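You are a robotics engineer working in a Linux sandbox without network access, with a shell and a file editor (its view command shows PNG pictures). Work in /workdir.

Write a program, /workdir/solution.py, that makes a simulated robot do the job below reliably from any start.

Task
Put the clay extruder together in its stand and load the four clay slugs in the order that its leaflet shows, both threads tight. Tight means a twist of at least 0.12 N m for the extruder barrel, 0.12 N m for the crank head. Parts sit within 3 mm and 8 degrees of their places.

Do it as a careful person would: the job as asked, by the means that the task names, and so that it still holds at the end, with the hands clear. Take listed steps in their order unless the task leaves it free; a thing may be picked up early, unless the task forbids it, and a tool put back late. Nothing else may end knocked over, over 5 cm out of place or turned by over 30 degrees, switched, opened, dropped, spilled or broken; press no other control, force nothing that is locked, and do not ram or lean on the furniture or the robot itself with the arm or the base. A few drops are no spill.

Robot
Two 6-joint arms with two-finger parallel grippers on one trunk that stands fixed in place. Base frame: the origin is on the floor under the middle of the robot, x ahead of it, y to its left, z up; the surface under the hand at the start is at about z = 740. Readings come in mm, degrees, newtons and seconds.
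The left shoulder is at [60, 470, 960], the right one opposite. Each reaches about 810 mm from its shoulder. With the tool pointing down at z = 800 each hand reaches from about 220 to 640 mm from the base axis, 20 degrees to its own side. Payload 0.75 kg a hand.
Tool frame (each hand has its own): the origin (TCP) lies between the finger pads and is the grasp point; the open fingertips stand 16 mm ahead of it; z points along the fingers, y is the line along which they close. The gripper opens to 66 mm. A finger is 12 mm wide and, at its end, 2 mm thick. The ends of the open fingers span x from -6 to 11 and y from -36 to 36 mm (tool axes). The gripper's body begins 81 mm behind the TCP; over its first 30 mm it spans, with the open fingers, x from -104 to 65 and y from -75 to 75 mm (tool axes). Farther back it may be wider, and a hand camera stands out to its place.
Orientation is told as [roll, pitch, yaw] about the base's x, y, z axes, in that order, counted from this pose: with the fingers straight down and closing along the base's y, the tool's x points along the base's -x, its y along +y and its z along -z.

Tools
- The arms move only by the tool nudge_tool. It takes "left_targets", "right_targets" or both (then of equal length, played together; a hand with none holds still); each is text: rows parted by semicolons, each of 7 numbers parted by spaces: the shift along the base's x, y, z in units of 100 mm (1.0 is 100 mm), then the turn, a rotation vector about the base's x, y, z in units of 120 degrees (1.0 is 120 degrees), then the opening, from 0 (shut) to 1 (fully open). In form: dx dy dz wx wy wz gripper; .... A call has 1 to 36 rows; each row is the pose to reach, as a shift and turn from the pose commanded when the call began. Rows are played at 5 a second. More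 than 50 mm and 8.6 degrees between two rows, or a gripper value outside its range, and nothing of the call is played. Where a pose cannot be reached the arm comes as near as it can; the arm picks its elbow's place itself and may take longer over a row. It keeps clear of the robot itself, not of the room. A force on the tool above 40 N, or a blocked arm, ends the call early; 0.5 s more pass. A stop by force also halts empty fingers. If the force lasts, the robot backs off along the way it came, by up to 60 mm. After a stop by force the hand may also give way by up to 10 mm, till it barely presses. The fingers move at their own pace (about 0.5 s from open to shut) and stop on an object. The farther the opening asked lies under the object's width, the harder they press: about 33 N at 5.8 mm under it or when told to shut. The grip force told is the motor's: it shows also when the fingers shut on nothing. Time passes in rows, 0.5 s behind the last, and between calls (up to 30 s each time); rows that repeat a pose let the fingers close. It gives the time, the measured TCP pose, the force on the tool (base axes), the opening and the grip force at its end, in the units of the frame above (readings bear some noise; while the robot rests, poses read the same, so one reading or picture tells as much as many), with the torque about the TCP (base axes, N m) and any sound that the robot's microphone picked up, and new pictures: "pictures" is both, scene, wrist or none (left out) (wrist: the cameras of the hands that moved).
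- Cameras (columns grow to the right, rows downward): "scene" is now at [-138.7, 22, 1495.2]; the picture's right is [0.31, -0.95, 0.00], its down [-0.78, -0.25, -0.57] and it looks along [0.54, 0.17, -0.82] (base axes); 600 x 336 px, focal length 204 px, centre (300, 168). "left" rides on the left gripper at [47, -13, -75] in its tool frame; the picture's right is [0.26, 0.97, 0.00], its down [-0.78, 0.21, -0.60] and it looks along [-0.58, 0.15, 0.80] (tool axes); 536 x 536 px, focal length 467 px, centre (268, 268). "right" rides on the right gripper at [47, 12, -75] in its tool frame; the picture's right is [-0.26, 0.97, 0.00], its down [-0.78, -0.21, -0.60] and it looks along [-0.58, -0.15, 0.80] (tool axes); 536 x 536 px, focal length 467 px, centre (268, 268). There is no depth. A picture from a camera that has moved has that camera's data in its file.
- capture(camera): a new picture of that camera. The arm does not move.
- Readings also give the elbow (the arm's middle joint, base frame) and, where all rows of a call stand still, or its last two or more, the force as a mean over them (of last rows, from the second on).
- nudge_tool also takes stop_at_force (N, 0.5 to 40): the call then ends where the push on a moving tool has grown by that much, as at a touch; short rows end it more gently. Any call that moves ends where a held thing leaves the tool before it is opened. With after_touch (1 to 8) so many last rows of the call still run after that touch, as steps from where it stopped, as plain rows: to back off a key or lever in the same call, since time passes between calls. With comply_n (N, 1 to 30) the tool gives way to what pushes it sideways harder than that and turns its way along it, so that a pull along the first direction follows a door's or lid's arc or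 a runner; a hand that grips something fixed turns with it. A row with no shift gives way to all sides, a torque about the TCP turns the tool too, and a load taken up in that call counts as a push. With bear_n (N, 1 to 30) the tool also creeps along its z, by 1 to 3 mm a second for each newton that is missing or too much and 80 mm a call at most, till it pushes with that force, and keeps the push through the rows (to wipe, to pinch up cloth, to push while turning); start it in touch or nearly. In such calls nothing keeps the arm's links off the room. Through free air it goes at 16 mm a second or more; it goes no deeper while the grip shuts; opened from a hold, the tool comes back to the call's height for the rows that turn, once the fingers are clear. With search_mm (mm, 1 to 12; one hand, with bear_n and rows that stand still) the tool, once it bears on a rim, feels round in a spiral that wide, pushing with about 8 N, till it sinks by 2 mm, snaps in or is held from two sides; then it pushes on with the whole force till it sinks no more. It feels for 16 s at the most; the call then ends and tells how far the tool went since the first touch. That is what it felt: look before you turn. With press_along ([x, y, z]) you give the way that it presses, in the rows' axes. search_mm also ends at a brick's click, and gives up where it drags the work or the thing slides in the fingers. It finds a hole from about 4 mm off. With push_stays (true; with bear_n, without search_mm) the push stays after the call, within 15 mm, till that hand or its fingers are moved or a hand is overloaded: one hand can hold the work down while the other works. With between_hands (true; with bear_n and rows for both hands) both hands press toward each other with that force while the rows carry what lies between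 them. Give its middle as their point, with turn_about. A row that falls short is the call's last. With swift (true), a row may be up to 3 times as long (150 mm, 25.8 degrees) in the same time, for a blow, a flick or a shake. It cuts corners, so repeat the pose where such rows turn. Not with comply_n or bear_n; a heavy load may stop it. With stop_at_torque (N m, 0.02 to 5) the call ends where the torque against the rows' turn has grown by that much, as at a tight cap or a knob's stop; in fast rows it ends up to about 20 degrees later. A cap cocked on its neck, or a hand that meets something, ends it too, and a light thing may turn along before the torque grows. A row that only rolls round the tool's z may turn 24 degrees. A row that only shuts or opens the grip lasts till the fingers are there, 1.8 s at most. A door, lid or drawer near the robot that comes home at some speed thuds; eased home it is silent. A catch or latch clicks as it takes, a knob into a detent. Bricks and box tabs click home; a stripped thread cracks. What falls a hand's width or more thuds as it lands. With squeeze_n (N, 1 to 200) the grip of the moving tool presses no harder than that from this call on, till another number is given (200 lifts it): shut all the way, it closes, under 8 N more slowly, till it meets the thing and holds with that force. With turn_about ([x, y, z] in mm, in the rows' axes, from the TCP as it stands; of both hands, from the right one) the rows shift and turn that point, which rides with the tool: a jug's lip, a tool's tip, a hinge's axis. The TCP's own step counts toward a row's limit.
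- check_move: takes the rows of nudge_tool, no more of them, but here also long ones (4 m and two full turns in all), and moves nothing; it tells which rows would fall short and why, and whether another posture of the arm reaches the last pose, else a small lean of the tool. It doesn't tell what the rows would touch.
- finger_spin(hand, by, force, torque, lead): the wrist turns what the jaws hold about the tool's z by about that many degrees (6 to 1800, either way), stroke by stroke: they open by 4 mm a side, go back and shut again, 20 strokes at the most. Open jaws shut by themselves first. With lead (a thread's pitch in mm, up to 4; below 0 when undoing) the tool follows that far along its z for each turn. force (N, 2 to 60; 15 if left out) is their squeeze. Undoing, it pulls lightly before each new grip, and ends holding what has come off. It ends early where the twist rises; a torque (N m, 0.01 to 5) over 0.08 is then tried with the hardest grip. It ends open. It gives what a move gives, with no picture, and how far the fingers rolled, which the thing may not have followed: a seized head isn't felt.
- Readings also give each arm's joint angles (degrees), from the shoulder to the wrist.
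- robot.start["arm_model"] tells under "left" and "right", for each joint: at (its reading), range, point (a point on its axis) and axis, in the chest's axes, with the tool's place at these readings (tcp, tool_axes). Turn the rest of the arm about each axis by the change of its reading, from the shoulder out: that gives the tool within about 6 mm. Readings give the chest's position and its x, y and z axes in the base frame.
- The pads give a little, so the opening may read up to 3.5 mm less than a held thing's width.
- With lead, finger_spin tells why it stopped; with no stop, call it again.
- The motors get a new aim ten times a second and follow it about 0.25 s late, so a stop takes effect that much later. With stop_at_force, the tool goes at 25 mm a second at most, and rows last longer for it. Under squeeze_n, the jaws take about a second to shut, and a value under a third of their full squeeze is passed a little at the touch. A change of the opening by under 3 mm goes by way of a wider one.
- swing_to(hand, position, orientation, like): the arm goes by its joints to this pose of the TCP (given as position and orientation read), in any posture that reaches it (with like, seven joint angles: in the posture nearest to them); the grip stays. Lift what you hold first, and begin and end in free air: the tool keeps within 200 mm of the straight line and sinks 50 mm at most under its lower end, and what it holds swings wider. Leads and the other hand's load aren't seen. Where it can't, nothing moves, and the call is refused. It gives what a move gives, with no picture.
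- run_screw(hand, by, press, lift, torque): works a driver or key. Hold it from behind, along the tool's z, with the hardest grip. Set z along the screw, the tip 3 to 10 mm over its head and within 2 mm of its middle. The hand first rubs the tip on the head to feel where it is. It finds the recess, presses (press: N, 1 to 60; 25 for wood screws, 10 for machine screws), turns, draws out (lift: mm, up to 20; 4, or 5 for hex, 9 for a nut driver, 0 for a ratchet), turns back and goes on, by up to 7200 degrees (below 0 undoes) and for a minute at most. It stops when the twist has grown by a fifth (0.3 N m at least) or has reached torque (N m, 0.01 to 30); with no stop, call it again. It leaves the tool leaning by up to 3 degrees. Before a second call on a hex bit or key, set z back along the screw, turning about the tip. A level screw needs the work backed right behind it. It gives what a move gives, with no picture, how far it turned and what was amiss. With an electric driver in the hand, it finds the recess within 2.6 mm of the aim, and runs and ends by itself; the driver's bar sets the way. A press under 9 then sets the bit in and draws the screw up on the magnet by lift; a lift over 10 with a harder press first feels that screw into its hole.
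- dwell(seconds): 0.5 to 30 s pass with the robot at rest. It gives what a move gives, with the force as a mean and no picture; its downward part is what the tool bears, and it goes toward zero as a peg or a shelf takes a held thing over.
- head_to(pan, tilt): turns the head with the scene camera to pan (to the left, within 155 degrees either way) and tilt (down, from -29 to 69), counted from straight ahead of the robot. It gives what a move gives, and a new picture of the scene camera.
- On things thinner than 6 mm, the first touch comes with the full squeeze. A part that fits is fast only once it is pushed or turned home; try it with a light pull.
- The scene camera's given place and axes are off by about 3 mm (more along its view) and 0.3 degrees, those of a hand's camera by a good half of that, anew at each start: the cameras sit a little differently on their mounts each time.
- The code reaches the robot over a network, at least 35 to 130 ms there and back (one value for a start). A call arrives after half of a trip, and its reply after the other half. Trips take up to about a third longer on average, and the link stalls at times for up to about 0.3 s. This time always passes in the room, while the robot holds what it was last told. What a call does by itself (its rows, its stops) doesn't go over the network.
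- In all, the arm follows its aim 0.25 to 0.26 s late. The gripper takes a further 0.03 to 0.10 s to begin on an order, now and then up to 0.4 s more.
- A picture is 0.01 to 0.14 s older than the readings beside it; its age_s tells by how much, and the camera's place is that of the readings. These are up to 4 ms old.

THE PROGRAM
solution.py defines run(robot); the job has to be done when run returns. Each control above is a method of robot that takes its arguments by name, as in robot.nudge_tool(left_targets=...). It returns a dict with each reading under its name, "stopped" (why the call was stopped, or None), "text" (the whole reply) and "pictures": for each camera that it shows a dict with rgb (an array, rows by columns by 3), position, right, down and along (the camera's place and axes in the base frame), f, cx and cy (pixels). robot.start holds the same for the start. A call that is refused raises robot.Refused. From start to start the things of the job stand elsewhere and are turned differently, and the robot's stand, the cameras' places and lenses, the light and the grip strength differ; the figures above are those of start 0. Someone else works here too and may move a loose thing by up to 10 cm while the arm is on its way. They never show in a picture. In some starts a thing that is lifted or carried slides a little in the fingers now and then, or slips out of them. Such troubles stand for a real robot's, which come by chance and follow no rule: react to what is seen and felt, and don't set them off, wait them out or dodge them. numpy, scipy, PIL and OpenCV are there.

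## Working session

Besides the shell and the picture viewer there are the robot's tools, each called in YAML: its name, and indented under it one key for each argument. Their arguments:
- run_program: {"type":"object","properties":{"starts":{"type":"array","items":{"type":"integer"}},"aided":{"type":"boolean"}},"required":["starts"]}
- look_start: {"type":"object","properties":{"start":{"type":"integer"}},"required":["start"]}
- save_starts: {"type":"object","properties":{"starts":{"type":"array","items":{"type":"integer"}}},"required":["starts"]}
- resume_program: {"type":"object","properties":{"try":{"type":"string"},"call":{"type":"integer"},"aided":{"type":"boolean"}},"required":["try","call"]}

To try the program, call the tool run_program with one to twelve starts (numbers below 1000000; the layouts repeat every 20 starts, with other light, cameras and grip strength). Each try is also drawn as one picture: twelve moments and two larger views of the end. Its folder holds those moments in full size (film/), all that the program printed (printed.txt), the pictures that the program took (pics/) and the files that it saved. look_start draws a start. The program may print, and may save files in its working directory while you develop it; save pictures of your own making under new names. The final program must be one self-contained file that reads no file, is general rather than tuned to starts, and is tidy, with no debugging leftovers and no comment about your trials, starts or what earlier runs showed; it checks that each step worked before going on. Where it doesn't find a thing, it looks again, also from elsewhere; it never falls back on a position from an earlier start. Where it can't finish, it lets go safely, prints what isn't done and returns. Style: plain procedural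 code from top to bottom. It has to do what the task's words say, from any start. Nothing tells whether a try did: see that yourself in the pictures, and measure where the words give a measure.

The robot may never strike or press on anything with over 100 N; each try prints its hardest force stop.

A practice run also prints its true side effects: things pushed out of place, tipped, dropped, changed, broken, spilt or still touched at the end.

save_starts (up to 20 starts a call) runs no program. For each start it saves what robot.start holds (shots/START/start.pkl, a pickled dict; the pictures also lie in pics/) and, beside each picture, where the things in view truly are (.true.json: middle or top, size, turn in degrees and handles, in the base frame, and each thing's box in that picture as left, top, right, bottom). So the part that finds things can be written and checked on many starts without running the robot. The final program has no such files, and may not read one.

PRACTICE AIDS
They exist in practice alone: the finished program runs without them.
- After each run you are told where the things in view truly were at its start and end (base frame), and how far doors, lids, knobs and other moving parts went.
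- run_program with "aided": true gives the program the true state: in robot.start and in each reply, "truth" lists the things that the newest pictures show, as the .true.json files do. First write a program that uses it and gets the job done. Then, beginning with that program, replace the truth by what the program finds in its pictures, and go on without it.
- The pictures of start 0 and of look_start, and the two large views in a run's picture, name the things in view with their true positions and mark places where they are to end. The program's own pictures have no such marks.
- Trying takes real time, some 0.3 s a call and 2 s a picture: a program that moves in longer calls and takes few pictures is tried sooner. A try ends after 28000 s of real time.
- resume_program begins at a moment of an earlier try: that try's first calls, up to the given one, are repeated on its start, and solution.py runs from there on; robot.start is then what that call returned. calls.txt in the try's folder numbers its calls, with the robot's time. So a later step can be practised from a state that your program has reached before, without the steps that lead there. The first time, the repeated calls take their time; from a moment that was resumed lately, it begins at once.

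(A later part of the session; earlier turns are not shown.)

```bash
cd /workdir; wc -l dev/src/*.py; cat dev/src/00_head.py dev/src/10_parts.py dev/src/20_fit.py
```

```text
   96 dev/src/00_head.py
   58 dev/src/10_parts.py
  137 dev/src/20_fit.py
  141 dev/src/25_spot.py
  205 dev/src/30_arm.py
  105 dev/src/35_clear.py
  135 dev/src/40_see.py
  134 dev/src/50_find.py
  195 dev/src/60_handle.py
   84 dev/src/65_check.py
   91 dev/src/70_screw.py
   64 dev/src/80_run.py
 1445 total
"""Put the clay extruder together in its stand, load the slugs, and tighten both threads.

Lengths are in mm and angles in degrees. A pose is a rotation matrix R and a position p.
The arms are soft and their readings are off, so every target is measured with the hand's own
camera, by fitting the known shapes to its picture, and the hand is then steered to it in small steps.
"""
import contextlib
import itertools

import cv2
import numpy as np
from scipy.spatial import ConvexHull
from scipy.spatial.transform import Rotation

TABLE = 740.0
UP = np.array([0.0, 0.0, 1.0])
DOWN = np.diag([-1.0, 1.0, -1.0])


class Trouble(Exception):
    """A step did not work."""


# ---------------------------------------------------------------- geometry

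def turn(vector):
    """The rotation matrix of a rotation vector."""
    return cv2.Rodrigues(np.radians(np.asarray(vector, float)))[0]


def turn_of(matrix):
    """The rotation vector of a rotation matrix."""
    return Rotation.from_matrix(matrix).as_rotvec(degrees=True)


def heading(vector):
    return np.degrees(np.arctan2(vector[1], vector[0]))


def lean(R):
    """The angle between a frame's z axis and the vertical."""
    return np.degrees(np.arccos(np.clip(R[2, 2], -1, 1)))


def wrapped(angle, period=360.0):
    return (angle + period / 2) % period - period / 2


def pointing(yaw, tilt):
    """A tool orientation: fingers down, swung forward by tilt, then turned about the vertical by yaw."""
    return turn(UP * yaw) @ turn([0, -tilt, 0]) @ DOWN


def loop(radius, z, sides=36):
    """A closed level polygon round the z axis; with six sides, its flats face along x."""
    angles = (np.arange(sides + 1) + 0.5) * 2 * np.pi / sides
    radius = radius / np.cos(np.pi / sides) if sides == 6 else radius
    return np.c_[radius * np.cos(angles), radius * np.sin(angles), np.full(sides + 1, float(z))]


def lathe(profile, sides=36):
    """The corners of a convex solid with this profile of (radius, height) pairs."""
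    return np.vstack([loop(radius, z, sides)[:-1] for radius, z in profile])


def cylinder(radius, low, high, bevel=0.0, sides=36):
    """The corners of an upright cylinder or prism with bevelled ends."""
    return lathe([(radius - bevel, low), (radius, low + bevel), (radius, high - bevel), (radius - bevel, high)], sides)


def box(low, high, bevel=0.0):
    """The corners of a box with bevelled edges."""
    signs = np.array(list(itertools.product((-1, 1), repeat=3)))
    middle, half = (np.array(high) + low) / 2, (np.array(high) - low) / 2
    return np.vstack([middle + signs * (half - bevel + bevel * axis) for axis in np.eye(3)])


def make_shape(solids, creases=(), sunk=0.0):
    """A shape: convex solids, and lines on them that show as edges, up to `sunk` below their tops."""
    lowered = [np.c_[points[:, :2], np.minimum(points[:, 2], points[:, 2].max() - sunk)] for points in solids]
    planes = [np.unique(ConvexHull(points).equations.round(4), axis=0) for points in lowered]
    return dict(solids=list(solids), creases=list(creases), planes=planes)


def placed(shape, R, p):
    return dict(solids=[points @ R.T + p for points in shape["solids"]],
                creases=[points @ R.T + p for points in shape["creases"]],
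                planes=[np.c_[planes[:, :3] @ R.T, planes[:, 3] - planes[:, :3] @ R.T @ p] for planes in shape["planes"]])


def raised(shape, z):
    return placed(shape, np.eye(3), UP * z)


def joined(shapes):
    return {key: [item for shape in shapes for item in shape[key]] for key in ("solids", "creases", "planes")}


# ---------------------------------------------------------------- the things of the job

STAND = make_shape([box([-54.6, -75, -1.1], [54.6, 75, 13.9], 1.4), lathe([(23.1, 35.8), (23.1, 50.75)], 6),
                    box([22, -14, 13], [46.6, 14, 51], 2)],
                   [loop(17.85, 50.75, 6), loop(16.4, 49.6, 6), loop(23.1, 50.75, 6)], 1.6)
NOZZLE = make_shape([cylinder(15.87, 0, 18, 0.9, 6)], [loop(13.05, 16.7), loop(14.3, 18)], 1.5)
DIE = make_shape([cylinder(12.3, 0, 4, 0.7)], [loop(2.7, 4, 4)], 0.5)
BARREL = make_shape([cylinder(12.6, 0, 85, 0.7), cylinder(14.9, 50.2, 68.6)], [loop(11.2, 85), loop(14.9, 68.6)], 1.0)
SLUG = make_shape([cylinder(9.2, 0, 15, 1.2)], [loop(9.1, 13.9)], 0.7)
PISTON = make_shape([cylinder(9.3, 0, 16, 1.0)], [loop(8.4, 16)], 1.2)
CRANK = make_shape([cylinder(16.87, 0, 18.2, 1.0), cylinder(3.95, 17, 70, 0, 16), cylinder(6.4, 66.4, 79.4, 0.8, 20)]
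                   + [cylinder(*size)[:, [0, 2, 1]] + UP * 73 for size in
                      ((2.65, -30, 30, 0, 12), (4.8, 27.6, 37, 1, 16), (4.8, -37, -27.6, 1, 16))])

# The leaflet's frame has its origin in the middle of its foot. A place on it is (0, to the left, up the page).
PAGE = turn([0, 30, 0])
LEAFLET = make_shape([box([0, -210, 2], [1, 210, 305]) @ PAGE.T],
                     [np.array([[0, -106, 17], [0, -197, 17], [0, -197, 84], [0, -106, 84], [0, -106, 17]]) @ PAGE.T])
SLUG_ICONS = [(0, left, 175) for left in (110, 10, -90, -190)]

# Colours as tints: the logarithms of red to green, blue to green and brightness, against the background.
TINTS = dict(purple=(0.24, 0.73, -0.2), pink=(0.8, 0.5, -0.12), white=(0.09, 0.08, 0.3), black=(0, 0.03, -0.5),
             brass=(0.21, -0.47, -0.22), blue=(-0.48, 0.52, -0.4), brown=(0.31, -0.08, -0.33), teal=(-0.09, 0.06, -0.07))
SLUG_COLOURS = ("purple", "white", "pink", "black")

# What else may stand about: something small, and the neighbours' leaflets on both sides of the job's own.
SMALL_THING = cylinder(13, 0, 17)
NEIGHBOURS = make_shape([box([0, y, 0], [60, y + 500, 305]) @ PAGE.T for y in (-780, 280)])

# The block that carries the robot's arms stands at the near edge of the table, and shades a strip of it.
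BASE_EDGE, BASE_TOP, SHADE_EDGE = 171.0, 833.0, 220.0
BASE = make_shape([box([-200, -600, 0], [BASE_EDGE, 600, BASE_TOP])])

# marks: what shows from afar, as (colour or None for any, height, radius, weight).
# grip: the height on the part that goes between the pads, and where that lies in the tool's frame (x, z).
# twist: the same for screwing the part in. width: its width at the grip. squeeze and weight are in N.
# period: the pads may close along the part's x axis and at every multiple of this angle from it; 0 for any angle.
# entering: how deep it is lowered into the mouth, the least depth that shows it went in, and how hard it is pressed.
# rest, seat: the height of its foot over the table when it is put in, and when it is home; loose parts have neither.
PARTS = {
    "nozzle": dict(shape=NOZZLE, height=18, width=32, grip=(10, 3, 16), period=60, squeeze=30, weight=0.2,
                   entering=(7.5, 4, 2), rest=42, seat=42, marks=[("blue", 11, 18, 1.0)]),
    "die": dict(shape=DIE, height=4, width=24.6, grip=(-0.3, 3, 16), period=0, squeeze=15, weight=0.1,
                entering=(0, 0, 0), marks=[("brown", 3, 26, 1.6)]),
    "barrel": dict(shape=BARREL, height=85, width=25.2, grip=(24, 3, 10), twist=(59, 0, 5), period=0, squeeze=35,
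                   weight=0.4, entering=(6, 2, 1), rest=55.5, seat=50.7,
                   marks=[("black", 55, 14, 0.7), (None, 84, 12, 0.3), (None, 8, 13, 0.5), (None, -25, 10, -0.3)]),
    "piston": dict(shape=PISTON, height=16, width=18.6, grip=(8.5, 3, 16), period=0, squeeze=20, weight=0.3,
                   entering=(5.5, 2.5, 1), marks=[("brass", 9, 11, 1.0)]),
    "crank": dict(shape=CRANK, height=79, width=34, grip=(10, 3, 11), twist=(9, 0, 11), period=180, squeeze=35,
                  weight=0.5, entering=(6, 2, 1), rest=130, seat=125.5,
                  marks=[("blue", 9, 18, 0.8), (None, 45, 5, 0.5), (None, 73, 8, 0.3)]),
}
PARTS.update({colour: dict(shape=SLUG, height=15, width=18.4, grip=(8, 3, 16), period=0, squeeze=12, weight=0.1,
                           entering=(5.5, 2.5, 1), marks=[(colour, 9, 11, 1.0)]) for colour in SLUG_COLOURS})
TALL_PARTS = ("crank", "barrel")


# ---------------------------------------------------------------- fitting shapes to pictures

def project(view, points):
    """Pixel coordinates of base-frame points."""
    local = (np.asarray(points, float) - view["p"]) @ view["R"]
    return local[..., :2] / np.maximum(local[..., 2:], 1.0) * view["f"] + view["c"]


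def at_height(view, pixels, z):
    """The base-frame points at height z that lie behind these pixels."""
    flat = (np.asarray(pixels, float) - view["c"]) / view["f"]
    rays = np.concatenate([flat, np.ones_like(flat[..., :1])], -1) @ view["R"].T
    return view["p"] + rays * (z - view["p"][2]) / np.minimum(rays[..., 2:], -1e-3)


def sample(image, pixels):
    pixels = np.asarray(pixels, np.float32)
    return cv2.remap(image, pixels[..., 0], pixels[..., 1], cv2.INTER_LINEAR, borderMode=cv2.BORDER_REPLICATE)


def visible(view, pixels):
    """Which pixels lie inside the picture and are not covered by the hand or its load."""
    rows, columns = view["covered"].shape
    u, v = np.round(pixels).astype(int).T
    inside = (u > 3) & (v > 3) & (u < columns - 4) & (v < rows - 4)
    return inside & (view["covered"][np.clip(v, 0, rows - 1), np.clip(u, 0, columns - 1)] == 0)


def outlines(view, shape, R, p):
    """The lines of a shape that may show as edges: each solid's silhouette, then the creases."""
    lines = []
    for points in shape["solids"]:
        order = cv2.convexHull(project(view, points @ R.T + p).astype(np.float32), returnPoints=False)[:, 0]
        lines.append(points[np.append(order, order[0])])
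    return lines + shape["creases"]


def edge_points(view, shape, R, p, spacing=4.0):
    """Visible points along a shape's edges: in its own frame, in pixels, their normals, and their lines."""
    points, normals, owners = [], [], []
    for owner, line in enumerate(outlines(view, shape, R, p)):
        steps = np.diff(project(view, line @ R.T + p), axis=0)
        lengths = np.linalg.norm(steps, axis=1) + 1e-9
        ends = np.cumsum(lengths)
        along = np.arange(spacing / 2, min(ends[-1], 4000.0), spacing)
        k = np.searchsorted(ends, along)
        points.append(line[k + 1] - (line[k + 1] - line[k]) * ((ends[k] - along) / lengths[k])[:, None])
        normals.append(steps[k][:, ::-1] * [1, -1] / lengths[k, None])
        owners.append(np.full(len(k), owner))
    points, normals, owners = np.vstack(points), np.vstack(normals), np.concatenate(owners)
    pixels = project(view, points @ R.T + p)
    keep = visible(view, pixels)
    points, pixels, normals, owners = points[keep], pixels[keep], normals[keep], owners[keep]
    to_eye = R.T @ (view["p"] - p) - points
    keep = np.ones(len(points), bool)
    for planes in shape["planes"]:
        facing = to_eye @ planes[:, :3].T
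        cross = -(points @ planes[:, :3].T + planes[:, 3] + 0.15) / np.where(np.abs(facing) < 1e-9, 1e-9, facing)
        keep &= np.where(facing < 0, cross, 0).max(1).clip(0) >= np.where(facing >= 0, cross, 1).min(1)
    return points[keep], pixels[keep], normals[keep], owners[keep]


def edge_profiles(view, pixels, normals, reach):
    """Offsets along each normal, and how clear an edge lies at each of them (0 to 1)."""
    offsets = np.arange(-reach - 1.5, reach + 1.6, 0.5)
    line = pixels[:, None] + offsets[None, :, None] * normals[:, None]
    sideways = normals[:, None, ::-1] * [1, -1]
    colour = sum(sample(view["smooth"], line + k * sideways) for k in (-1.5, 0.0, 1.5)) / 3
    change = np.linalg.norm(colour[:, 4:] - colour[:, :-4], axis=2)
    before, middle, after = change[:, :-2], change[:, 1:-1], change[:, 2:]
    peak = (middle >= before) & (middle > after)
    shift = 0.25 * (before - after) / np.minimum(before - 2 * middle + after, -1e-6)
    contrast = middle / (colour[:, 3:-3].mean(2) + 25)
    return offsets[3:-3] + np.where(peak, shift, 0), peak * contrast ** 2 / (contrast ** 2 + 0.12 ** 2)


def best_shift(view, pixels, normals, reach):
    """The shift in pixels that lays the most edge points on edges."""
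    offsets, clear = edge_profiles(view, pixels, normals, int(reach * 1.5))
    clear = cv2.GaussianBlur(clear.astype(np.float32), (11, 1), 2.5)
    grid = np.arange(-reach, reach + 0.1, 1.5)
    shifts = np.stack(np.meshgrid(grid, grid), -1).reshape(-1, 2)
    index = np.round(shifts @ normals.T * 2 + (clear.shape[1] - 1) / 2).astype(int)
    score = clear[np.arange(len(pixels)), index.clip(0, clear.shape[1] - 1)].sum(1)
    return shifts[np.argmax(score * (1 - 0.1 * (shifts ** 2).sum(1) / reach ** 2))]


def fit_shape(view, shape, R, p, spread, search=0):
    """Move a shape from the pose R, p until its edges lie on those of the picture.

    spread: how far the pose may be off (mm along, then degrees about, the base axes).
    search: how many pixels off it may be at first.
    Gives the pose, the share of edge points that met an edge, their number, and the covariance.
    """
    R_given, p_given = R, np.array(p, float)
    p = p_given.copy()
    spread = np.maximum(spread, 1e-3)
    prior = np.diag(1.0 / spread ** 2)
    result = dict(R=R, p=p, share=0.0, count=0, cov=np.linalg.inv(prior))
    for reach, widths in ((search, ()), (8, (4, 3, 2)), (5, (2, 1.5, 1)), (3, (1, 0.8, 0.7))):
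        points, pixels, normals, _ = edge_points(view, shape, R, p)
        if len(points) < 12:
            return result
        if not widths:
            if reach:
                middle = R @ points.mean(0) + p
                slope = (project(view, middle + np.diag(spread[:3])) - project(view, middle)).T
                p = p + spread[:3] * (np.linalg.pinv(slope) @ best_shift(view, pixels, normals, reach))
            continue
        offsets, clear = edge_profiles(view, pixels, normals, reach)
        for width in np.repeat(widths, 2):
            arms = points @ R.T
            local = (arms + p - view["p"]) @ view["R"]
            flat = local[:, :2] / local[:, 2:]
            moved = ((flat * view["f"] + view["c"] - pixels) * normals).sum(1)
            slope = np.c_[normals, -(flat * normals).sum(1)] * view["f"] / local[:, 2:] @ view["R"].T
            jacobian = np.c_[slope, np.radians(np.cross(arms, slope))]
            gaps = offsets - moved[:, None]
            match = clear * np.exp(-0.5 * (gaps / width) ** 2)
            total = match.sum(1) + 1e-9
            weight = total / (total + 0.25) / (4 * width ** 2)
            information = jacobian.T * weight @ jacobian + prior
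            drift = np.r_[p - p_given, turn_of(R @ R_given.T)]
            step = np.linalg.solve(information, jacobian.T @ (weight * (match * gaps).sum(1) / total) - prior @ drift)
            R, p = turn(step[3:]) @ R, p + step[:3]
    met = (clear * (np.abs(gaps) < 1.3)).max(1)
    return dict(R=R, p=p, share=float(np.minimum(2 * met, 1).mean()), count=len(points), cov=np.linalg.inv(information))


def cover(view, shape, R, p, margin=5):
    """Mark the part of the picture that a shape hides."""
    for points in shape["solids"]:
        hull = cv2.convexHull(project(view, points @ R.T + p).clip(-9000, 9000).astype(np.int32))
        cv2.fillConvexPoly(view["covered"], hull, 1)
        cv2.polylines(view["covered"], [hull], True, 1, 2 * margin)
```

```bash
cd /workdir; cat dev/src/25_spot.py dev/src/30_arm.py
```

```text
# ---------------------------------------------------------------- finding things by their colours

CELL = 2.0
GRID = np.stack(np.meshgrid(np.arange(120, 780, CELL), np.arange(-560, 560, CELL), indexing="ij"), -1)


def make_view(picture):
    left, _, right = np.linalg.svd(np.array([picture["right"], picture["down"], picture["along"]]).T)
    rgb = np.asarray(picture["rgb"], np.float32)
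    return dict(R=left @ right, p=np.array(picture["position"], float), f=picture["f"],
                c=np.array([picture["cx"], picture["cy"]]) - 0.5, smooth=cv2.GaussianBlur(rgb, (0, 0), 0.6),
                covered=np.zeros(rgb.shape[:2], np.uint8))


def tints_of(colours, background):
    """Tints against a background colour. Darkness counts for less, since shade darkens everything."""
    red, green, blue = np.moveaxis(np.log((colours + 8) / (background + 8)), -1, 0)
    brightness = (red + green + blue) / 3
    return np.stack([red - green, blue - green, np.maximum(brightness, 0.35 * brightness)], -1).astype(np.float32)


def likeness(tints, colour):
    """How much of a colour each tint holds, from 0 to 1; for None, how much it stands out at all."""
    if colour is None:
        return np.clip(np.linalg.norm(tints, axis=-1) / 0.2 - 0.3, 0, 1)
    wanted = np.array(TINTS[colour], np.float32)
    along = tints @ wanted / (wanted @ wanted)
    across = np.linalg.norm(tints - along[..., None] * wanted, axis=-1)
    return np.clip(along, 0, 1) * np.exp(-(across / (0.05 + 0.3 * np.linalg.norm(wanted))) ** 2)


def from_above(view, image, height):
    """An image of this view redrawn over the grid, as it would be if all lay at this height over the table."""
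    pixels = project(view, np.dstack([GRID, np.full(GRID.shape[:2], TABLE + height)]))
    seen = visible(view, pixels.reshape(-1, 2)).reshape(GRID.shape[:2])
    return sample(image, pixels), seen


def table_tints(view, area):
    """The picture's tints against the table, whose colour is the usual one in this area of the grid."""
    colours, seen = from_above(view, view["smooth"], 0)
    colours = colours[seen & area] if (seen & area).any() else view["smooth"].reshape(-1, 3)
    return tints_of(view["smooth"], np.median(colours, axis=0))


def standing_out(view, image, height, radius):
    """For each grid cell, by how much an image is higher in a disc there than in the ring round it."""
    values, seen = from_above(view, image, height)
    steps = np.arange(-int((radius + 12) / CELL), int((radius + 12) / CELL) + 1) * CELL
    distance = np.hypot(*np.meshgrid(steps, steps))
    disc, ring = distance <= 0.8 * radius, (distance > radius + 4) & (distance <= radius + 12)
    return cv2.filter2D((values * seen).astype(np.float32), -1, disc / disc.sum() - ring / ring.sum())


def peaks(scores, least, count):
    """The highest separate peaks of a score over the grid, as (score, place on the table)."""
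    tops = np.argwhere((scores > least) & (scores == cv2.dilate(scores, np.ones((13, 13), np.uint8))))
    found = [(float(scores[row, column]), np.append(GRID[row, column], TABLE)) for row, column in tops]
    return sorted(found, key=lambda peak: -peak[0])[:count]


def work_area(stand, leaflet):
    """1 over the table round the stand, fading outwards; 0 at its socket and behind the leaflet's foot."""
    before_leaflet = (GRID - leaflet[1][:2]) @ leaflet[0][:2, 0] < -6
    local = np.abs((GRID - stand[1][:2]) @ stand[0][:2, :2])
    fading = np.clip(1 - np.maximum(local[..., 1] - 285, 0) / 150, 0.3, 1)
    return (fading * before_leaflet * (local.max(2) < 420) * (local.max(2) > 25)).astype(np.float32)


def spot(job, view, name):
    """Where the picture shows something like this part, as (score, place), the best first."""
    tints = table_tints(view, job["area"] == 1)
    scores = [weight * standing_out(view, likeness(tints, colour), height, radius)
              for colour, height, radius, weight in PARTS[name]["marks"]]
    return peaks(sum(scores) * (scores[0] > 0.06) * job["area"], 0.12, 4)


def spot_in_shade(job, view):
    """Where something in the base's shade is lighter than all else that lies so far from the base."""
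    values, seen = from_above(view, np.log(view["smooth"].mean(2) + 8), 12)
    usual = np.ma.median(np.ma.array(values, mask=~seen), axis=1).filled(0)
    strip = (GRID[..., 0] > BASE_EDGE) & (GRID[..., 0] < SHADE_EDGE)
    return peaks(cv2.blur((values - usual[:, None]) * seen, (7, 7)) * strip * job["area"], 0.15, 2)


def find_stand(view):
    """The stand's pose from afar, or None."""
    teal = from_above(view, likeness(table_tints(view, np.abs(GRID - [420, 0]).max(2) < 170), "teal"), 14)[0]
    scores = 2 * cv2.blur(teal, (70, 50)) - cv2.blur(teal, (100, 80))
    fits = [fit_shape(view, STAND, turn(UP * yaw), place, [15, 15, 2, 0.2, 0.2, 10], 4)
            for _, place in peaks(scores, 0.15, 2) for yaw in range(-45, 46, 15)]
    best = max(fits, key=lambda fit: fit["share"], default=None)
    return (turn(UP * heading(best["R"][:, 0])), np.append(best["p"][:2], TABLE)) if best and best["share"] > 0.45 else None


def find_leaflet(view, stand):
    """The pose of the leaflet behind the stand, or None. Its two dark green drawings tell it from others."""
    dark = [(0, left, up) for left in (-113, -128, -175, -190) for up in (24, 50, 77)] + [(0, 170, 215), (0, 130, 212)]
    paper = [(0, left, up) for left in (-98, -20, 20, 80, 120, 180) for up in (24, 50, 77)] + [(0, -130, 8), (0, -180, 8)]
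    brightness = np.log(view["smooth"].mean(2) + 8)
    places = stand + np.array(list(itertools.product(range(80, 320, 5), range(-160, 160, 5), [0])))
    trials = []
    for R in (turn(UP * yaw) for yaw in range(-30, 31, 4)):
        light, shade = (sample(brightness, project(view, places[:, None] + np.array(marks) @ (R @ PAGE).T))
                        for marks in (paper, dark))
        scores = light.mean(1) - light.std(1) - shade.mean(1) - shade.std(1) / 2
        trials.append((scores.max(), R, places[scores.argmax()]))
    fits = [fit_shape(view, LEAFLET, R, p, [10, 10, 3, 0.3, 0.3, 4]) for _, R, p in sorted(trials, key=lambda t: -t[0])[:4]]
    best = max(fits, key=lambda fit: fit["share"])
    return (best["R"], best["p"]) if best["share"] > 0.7 else None


def read_order(view, leaflet):
    """The slugs' colours as the leaflet's steps 5 to 8 show them, or None if that isn't clear."""
    R, p = leaflet

    def colours_at(places):
        return sample(view["smooth"], project(view, p + np.array(places) @ (R @ PAGE).T)[None])[0]

    patch = np.array(list(itertools.product([0], range(-5, 6), range(-5, 6))))
    shown = []
    for icon in SLUG_ICONS:
        paper = np.median(colours_at(patch + icon + [0, 5, -28]), axis=0)
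        red, blue, brightness = tints_of(colours_at(patch + icon), paper).mean(0)
        shown.append("pink" if red > 0.17 else "purple" if blue > 0.13 else "black" if brightness < -0.17 else "white")
    return shown if sorted(shown) == sorted(SLUG_COLOURS) else None


def clutter(job, view):
    """Whatever stands about, as (corners, R, p): low things for small spots, high ones for larger dark patches."""
    tints = table_tints(view, job["area"] == 1)
    spots = standing_out(view, likeness(tints, None), 8, 12) * (job["area"] > 0)
    found = [(SMALL_THING, np.eye(3), place) for _, place in peaks(spots, 0.45, 40)]
    dark, seen = from_above(view, (tints[..., 2] < -0.22).astype(np.uint8), 0)
    dark = cv2.morphologyEx(dark * seen, cv2.MORPH_OPEN, np.ones((5, 5), np.uint8))
    for column, row, width, depth, _ in cv2.connectedComponentsWithStats(dark)[2][1:]:
        if 60 < CELL * min(depth, width) and CELL * max(depth, width) < 170:
            found.append((box([0, 0, 0], [CELL * depth, CELL * width, 65]), np.eye(3), np.append(GRID[row, column], TABLE)))
    return found


# ---------------------------------------------------------------- the arms

JOINT_AXES = np.eye(3)[[2, 1, 1, 0, 1, 0]]
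LINK_TO_TOOL = np.array([[0.0, 0.0, 1.0], [0.0, 1.0, 0.0], [-1.0, 0.0, 0.0]])
STIFFNESS = np.array([1.4, 1.4, 2.5, 0.5, 0.7, 0.25])  # of the joints, in N m a degree
FULL_OPENING = 66.0
HAND_BOX = box([-58, -75, -205], [65, 75, -50])


def new_arm(start, side):
    model = start["arm_model"][side]
    shoulder, elbow, wrist, tool = (np.array(point) for point in
                                    (model["point"][1], model["point"][3], model["point"][5], model["tcp"]))
    lengths = np.linalg.norm([elbow - shoulder, wrist - elbow, tool - wrist], axis=1)
    arm = dict(side=side, shoulder=shoulder + start["chest position"], lengths=lengths, offsets=np.zeros(6),
               trim=np.zeros(6), asked=FULL_OPENING, camera=None, load=None, aim=None)
    take_readings(arm, start)
    return arm


def take_readings(arm, reply):
    side = arm["side"]
    R = Rotation.from_euler("xyz", reply[side + "_orientation"], degrees=True).as_matrix() @ DOWN
    arm.update(read=(R, np.array(reply[side + "_position"])), opening=reply[side + "_opening"], reply=reply)


def forward(arm, angles):
    """The tool's pose at these joint angles, and how it changes with each of them."""
    upper, fore, hand = arm["lengths"]
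    R, p, axes, points = np.eye(3), arm["shoulder"], [], []
    for angle, axis, length in zip(angles, JOINT_AXES, (0, upper, fore, 0, hand, 0)):
        axes.append(R @ axis)
        points.append(p)
        R = R @ turn(axis * angle)
        p = p + R[:, 0] * length
    return R @ LINK_TO_TOOL, p, np.vstack([np.radians(np.cross(axes, p - points)).T, np.transpose(axes)])


def inverse(arm, R, p):
    """The joint angles for a pose, elbow up: swing, shoulder, elbow, forearm roll, wrist, hand roll."""
    upper, fore, hand = arm["lengths"]
    wrist = p - hand * R[:, 2] - arm["shoulder"]
    reach = np.linalg.norm(wrist)
    cosines = [(a * a + reach ** 2 - b * b) / (2 * a * reach) for a, b in ((upper, fore), (fore, upper))]
    at_shoulder, at_wrist = np.degrees(np.arccos(np.clip(cosines, -1, 1)))
    rise = np.degrees(np.arcsin(wrist[2] / reach))
    rest = turn([0, rise - at_wrist, 0]) @ turn(-UP * heading(wrist)) @ R @ LINK_TO_TOOL.T
    return np.array([heading(wrist), -rise - at_shoulder, at_shoulder + at_wrist, heading([-rest[2, 0], rest[1, 0]]),
                     np.degrees(np.arccos(np.clip(rest[0, 0], -1, 1))), heading([rest[0, 2], rest[0, 1]])])


def error_at(arm, R, p):
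    """How far the tool truly lies from this reading: a shift and a rotation vector."""
    error = forward(arm, inverse(arm, R, p))[2] @ arm["offsets"]
    return error[:3], error[3:]


def tool_pose(arm):
    """The tool's true pose, as far as the calibration tells it."""
    R, p = arm["read"]
    shift, twist = error_at(arm, R, p)
    return turn(twist) @ R, p + shift


def joints_for(arm, R, p):
    """The joint readings at which the tool truly has this pose."""
    shift, twist = error_at(arm, R, p)
    return inverse(arm, turn(-twist) @ R, p - shift)


def trunk_room(arm, R, p):
    """How far the hand keeps in front of the robot's own base, or above it."""
    if p[0] > 400:
        return np.inf
    R, p, _ = forward(arm, joints_for(arm, R, p))
    return max((HAND_BOX @ R.T + p)[:, 0].min() - 152, p[2] - 890)


def slack(arm, R, p):
    """How far a pose keeps off the base and full stretch (mm), a straight wrist and the joints' limits (degrees)."""
    _, shoulder, elbow, forearm, wrist, hand = inverse(arm, R, p)
    spare = arm["lengths"][:2].sum() - np.linalg.norm(p - arm["lengths"][2] * R[:, 2] - arm["shoulder"])
    return min(-12 - shoulder, spare / 2 - 3, 150 - elbow, 85 - abs(forearm), wrist - 18, 120 - wrist, 168 - abs(hand),
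               trunk_room(arm, R, p))


def command_for(arm, angles, senses=0.0, press=0.0):
    """The pose to command for these joint readings, while the joints move in these senses (-1, 0 or 1).

    It makes up for sag, friction and the load's weight, and has the tool press down so hard (N).
    """
    R, p, jacobian = forward(arm, angles)
    lever = np.linalg.norm((p - 100 * R[:, 2] - arm["shoulder"])[:2]) / 1000
    sag = np.array([0, 3.26 * lever - 0.16, 0.33, 0, 0, 0])
    friction = np.array([0.16, 0.48 + 1.59 * lever, 0.5, 0.15, 0.27, 0.16])
    lift = (PARTS[arm["load"]["name"]]["weight"] if arm["load"] else 0.0) - press
    return forward(arm, angles - sag + senses * friction + arm["trim"] + lift * np.degrees(jacobian[2]) / 1000 / STIFFNESS)[:2]


def take_over(job, arm):
    """Have the arm hold the pose that it has, or one just above. After this its commanded pose is known exactly."""
    robot, side = job["robot"], arm["side"]
    arm["trim"] = np.zeros(6)
    for lift in (0, 15, 40):
        R, p = command_for(arm, inverse(arm, *lifted(arm, arm["read"], arm["read"][1][2] + lift)))
        orientation = Rotation.from_matrix(R @ DOWN).as_euler("xyz", degrees=True)
        try:
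            take_readings(arm, robot.swing_to(hand=side, position=p.tolist(), orientation=orientation.tolist(),
                                              like=list(arm["reply"][side + "_joint angles"])))
        except robot.Refused:
            continue
        arm["aim"] = R, p
        return
    raise Trouble(f"the {side} arm doesn't take its orders")


def play(job, arm, poses, opening=None, **options):
    """Command the tool through these poses, one a row. Gives why the robot stopped, or None."""
    arm["asked"] = arm["asked"] if opening is None else min(opening, FULL_OPENING)
    for first in range(0, len(poses), 36):
        R_aim, p_aim = arm["aim"]
        rows = [[*(p - p_aim) / 100, *turn_of(R @ R_aim.T) / 120, arm["asked"] / FULL_OPENING]
                for R, p in poses[first:first + 36]]
        targets = {arm["side"] + "_targets": "; ".join(" ".join(f"{value:.6f}" for value in row) for row in rows)}
        reply = job["robot"].nudge_tool(**targets, **options)
        take_readings(arm, reply)
        if reply["stopped"] or "out of reach" in reply["text"]:
            take_over(job, arm)
            return reply["stopped"] or "out of reach"
        arm["aim"] = poses[first + len(rows) - 1]
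    return None


def move(job, arm, poses, opening=None, **options):
    """Play poses where nothing should stop the arm."""
    stopped = play(job, arm, poses, opening, **options)
    if stopped:
        raise Trouble(f"the {arm['side']} arm was stopped: {stopped}")


def spaced(pose_at, step):
    """Poses along a way from 0 to 1, eased at both ends, at most `step` mm and 8 degrees apart."""
    count = 1
    while True:
        shares = np.linspace(0, 1, count + 1)
        poses = [pose_at(share) for share in 0.4 * shares + 0.6 * shares ** 2 * (3 - 2 * shares)]
        longest = max(max(np.linalg.norm(q - p) / step, np.linalg.norm(turn_of(S @ R.T)) / 8)
                      for (R, p), (S, q) in zip(poses, poses[1:]))
        if longest <= 1:
            return poses[1:]
        count = int(count * longest) + 1


def straight(start, end, step=30.0):
    twist = turn_of(end[0] @ start[0].T)
    return spaced(lambda share: (turn(twist * share) @ start[0], start[1] + (end[1] - start[1]) * share), step)


def by_joints(arm, start, end, step=45.0):
    first, last = inverse(arm, *start), inverse(arm, *end)
    return spaced(lambda share: forward(arm, first + (last - first) * share)[:2], step)


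def commands(arm, way, press=0.0):
    """The poses to command so that the tool truly goes through those of a way, and then rests without creeping."""
    last, senses, poses = inverse(arm, *arm["read"]), np.zeros(6), [arm["aim"]]
    for pose in way:
        angles = joints_for(arm, *pose)
        moving = np.abs(angles - last) > 0.06
        senses[moving], last[moving] = np.sign(angles - last)[moving], angles[moving]
        poses += straight(poses[-1], command_for(arm, angles, senses, press), 48.0)
    poses += poses[-1:] + straight(poses[-1], command_for(arm, angles, 0.0, press), 48.0)
    return poses[1:] + poses[-1:] * 2


def glide(job, arm, R, p, step=12.0, press=0.0):
    """Move the tool straight to a pose."""
    move(job, arm, commands(arm, straight(tool_pose(arm), (R, p), step), press))


def steer(job, arm, R, p, near=1.0, level=1.5):
    """Move the tool to a pose in free air, and correct it till it is within `near` sideways and `level` in height."""
    miss = np.zeros(3)
    for attempt in range(10):
        R_now, p_now = tool_pose(arm)
        before, miss = miss, p - p_now
        if np.linalg.norm(miss[:2]) < near and abs(miss[2]) < level and np.linalg.norm(turn_of(R @ R_now.T)) < near:
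            return
        if attempt > 1 and np.linalg.norm(miss) > 8 and np.linalg.norm(miss - before) < 2:
            raise Trouble(f"something is in the {arm['side']} hand's way")
        glide(job, arm, R, p)
        arm["trim"] = arm["trim"] + 0.4 * (joints_for(arm, R, p) - inverse(arm, *arm["read"]))


def press_down(job, arm, R, p, hardest):
    """Lower the tool to a pose, pressing up to so hard (N) where it meets something. Gives how far above it stays."""
    press, gap = 0.0, tool_pose(arm)[1][2] - p[2]
    while press <= hardest and gap > 0.8:
        glide(job, arm, R, p + UP * max(gap - 4, 0), 2.0, press)
        before, gap = gap, tool_pose(arm)[1][2] - p[2]
        if before - gap < 0.7:
            press += max(0.5, press)
    return gap
```

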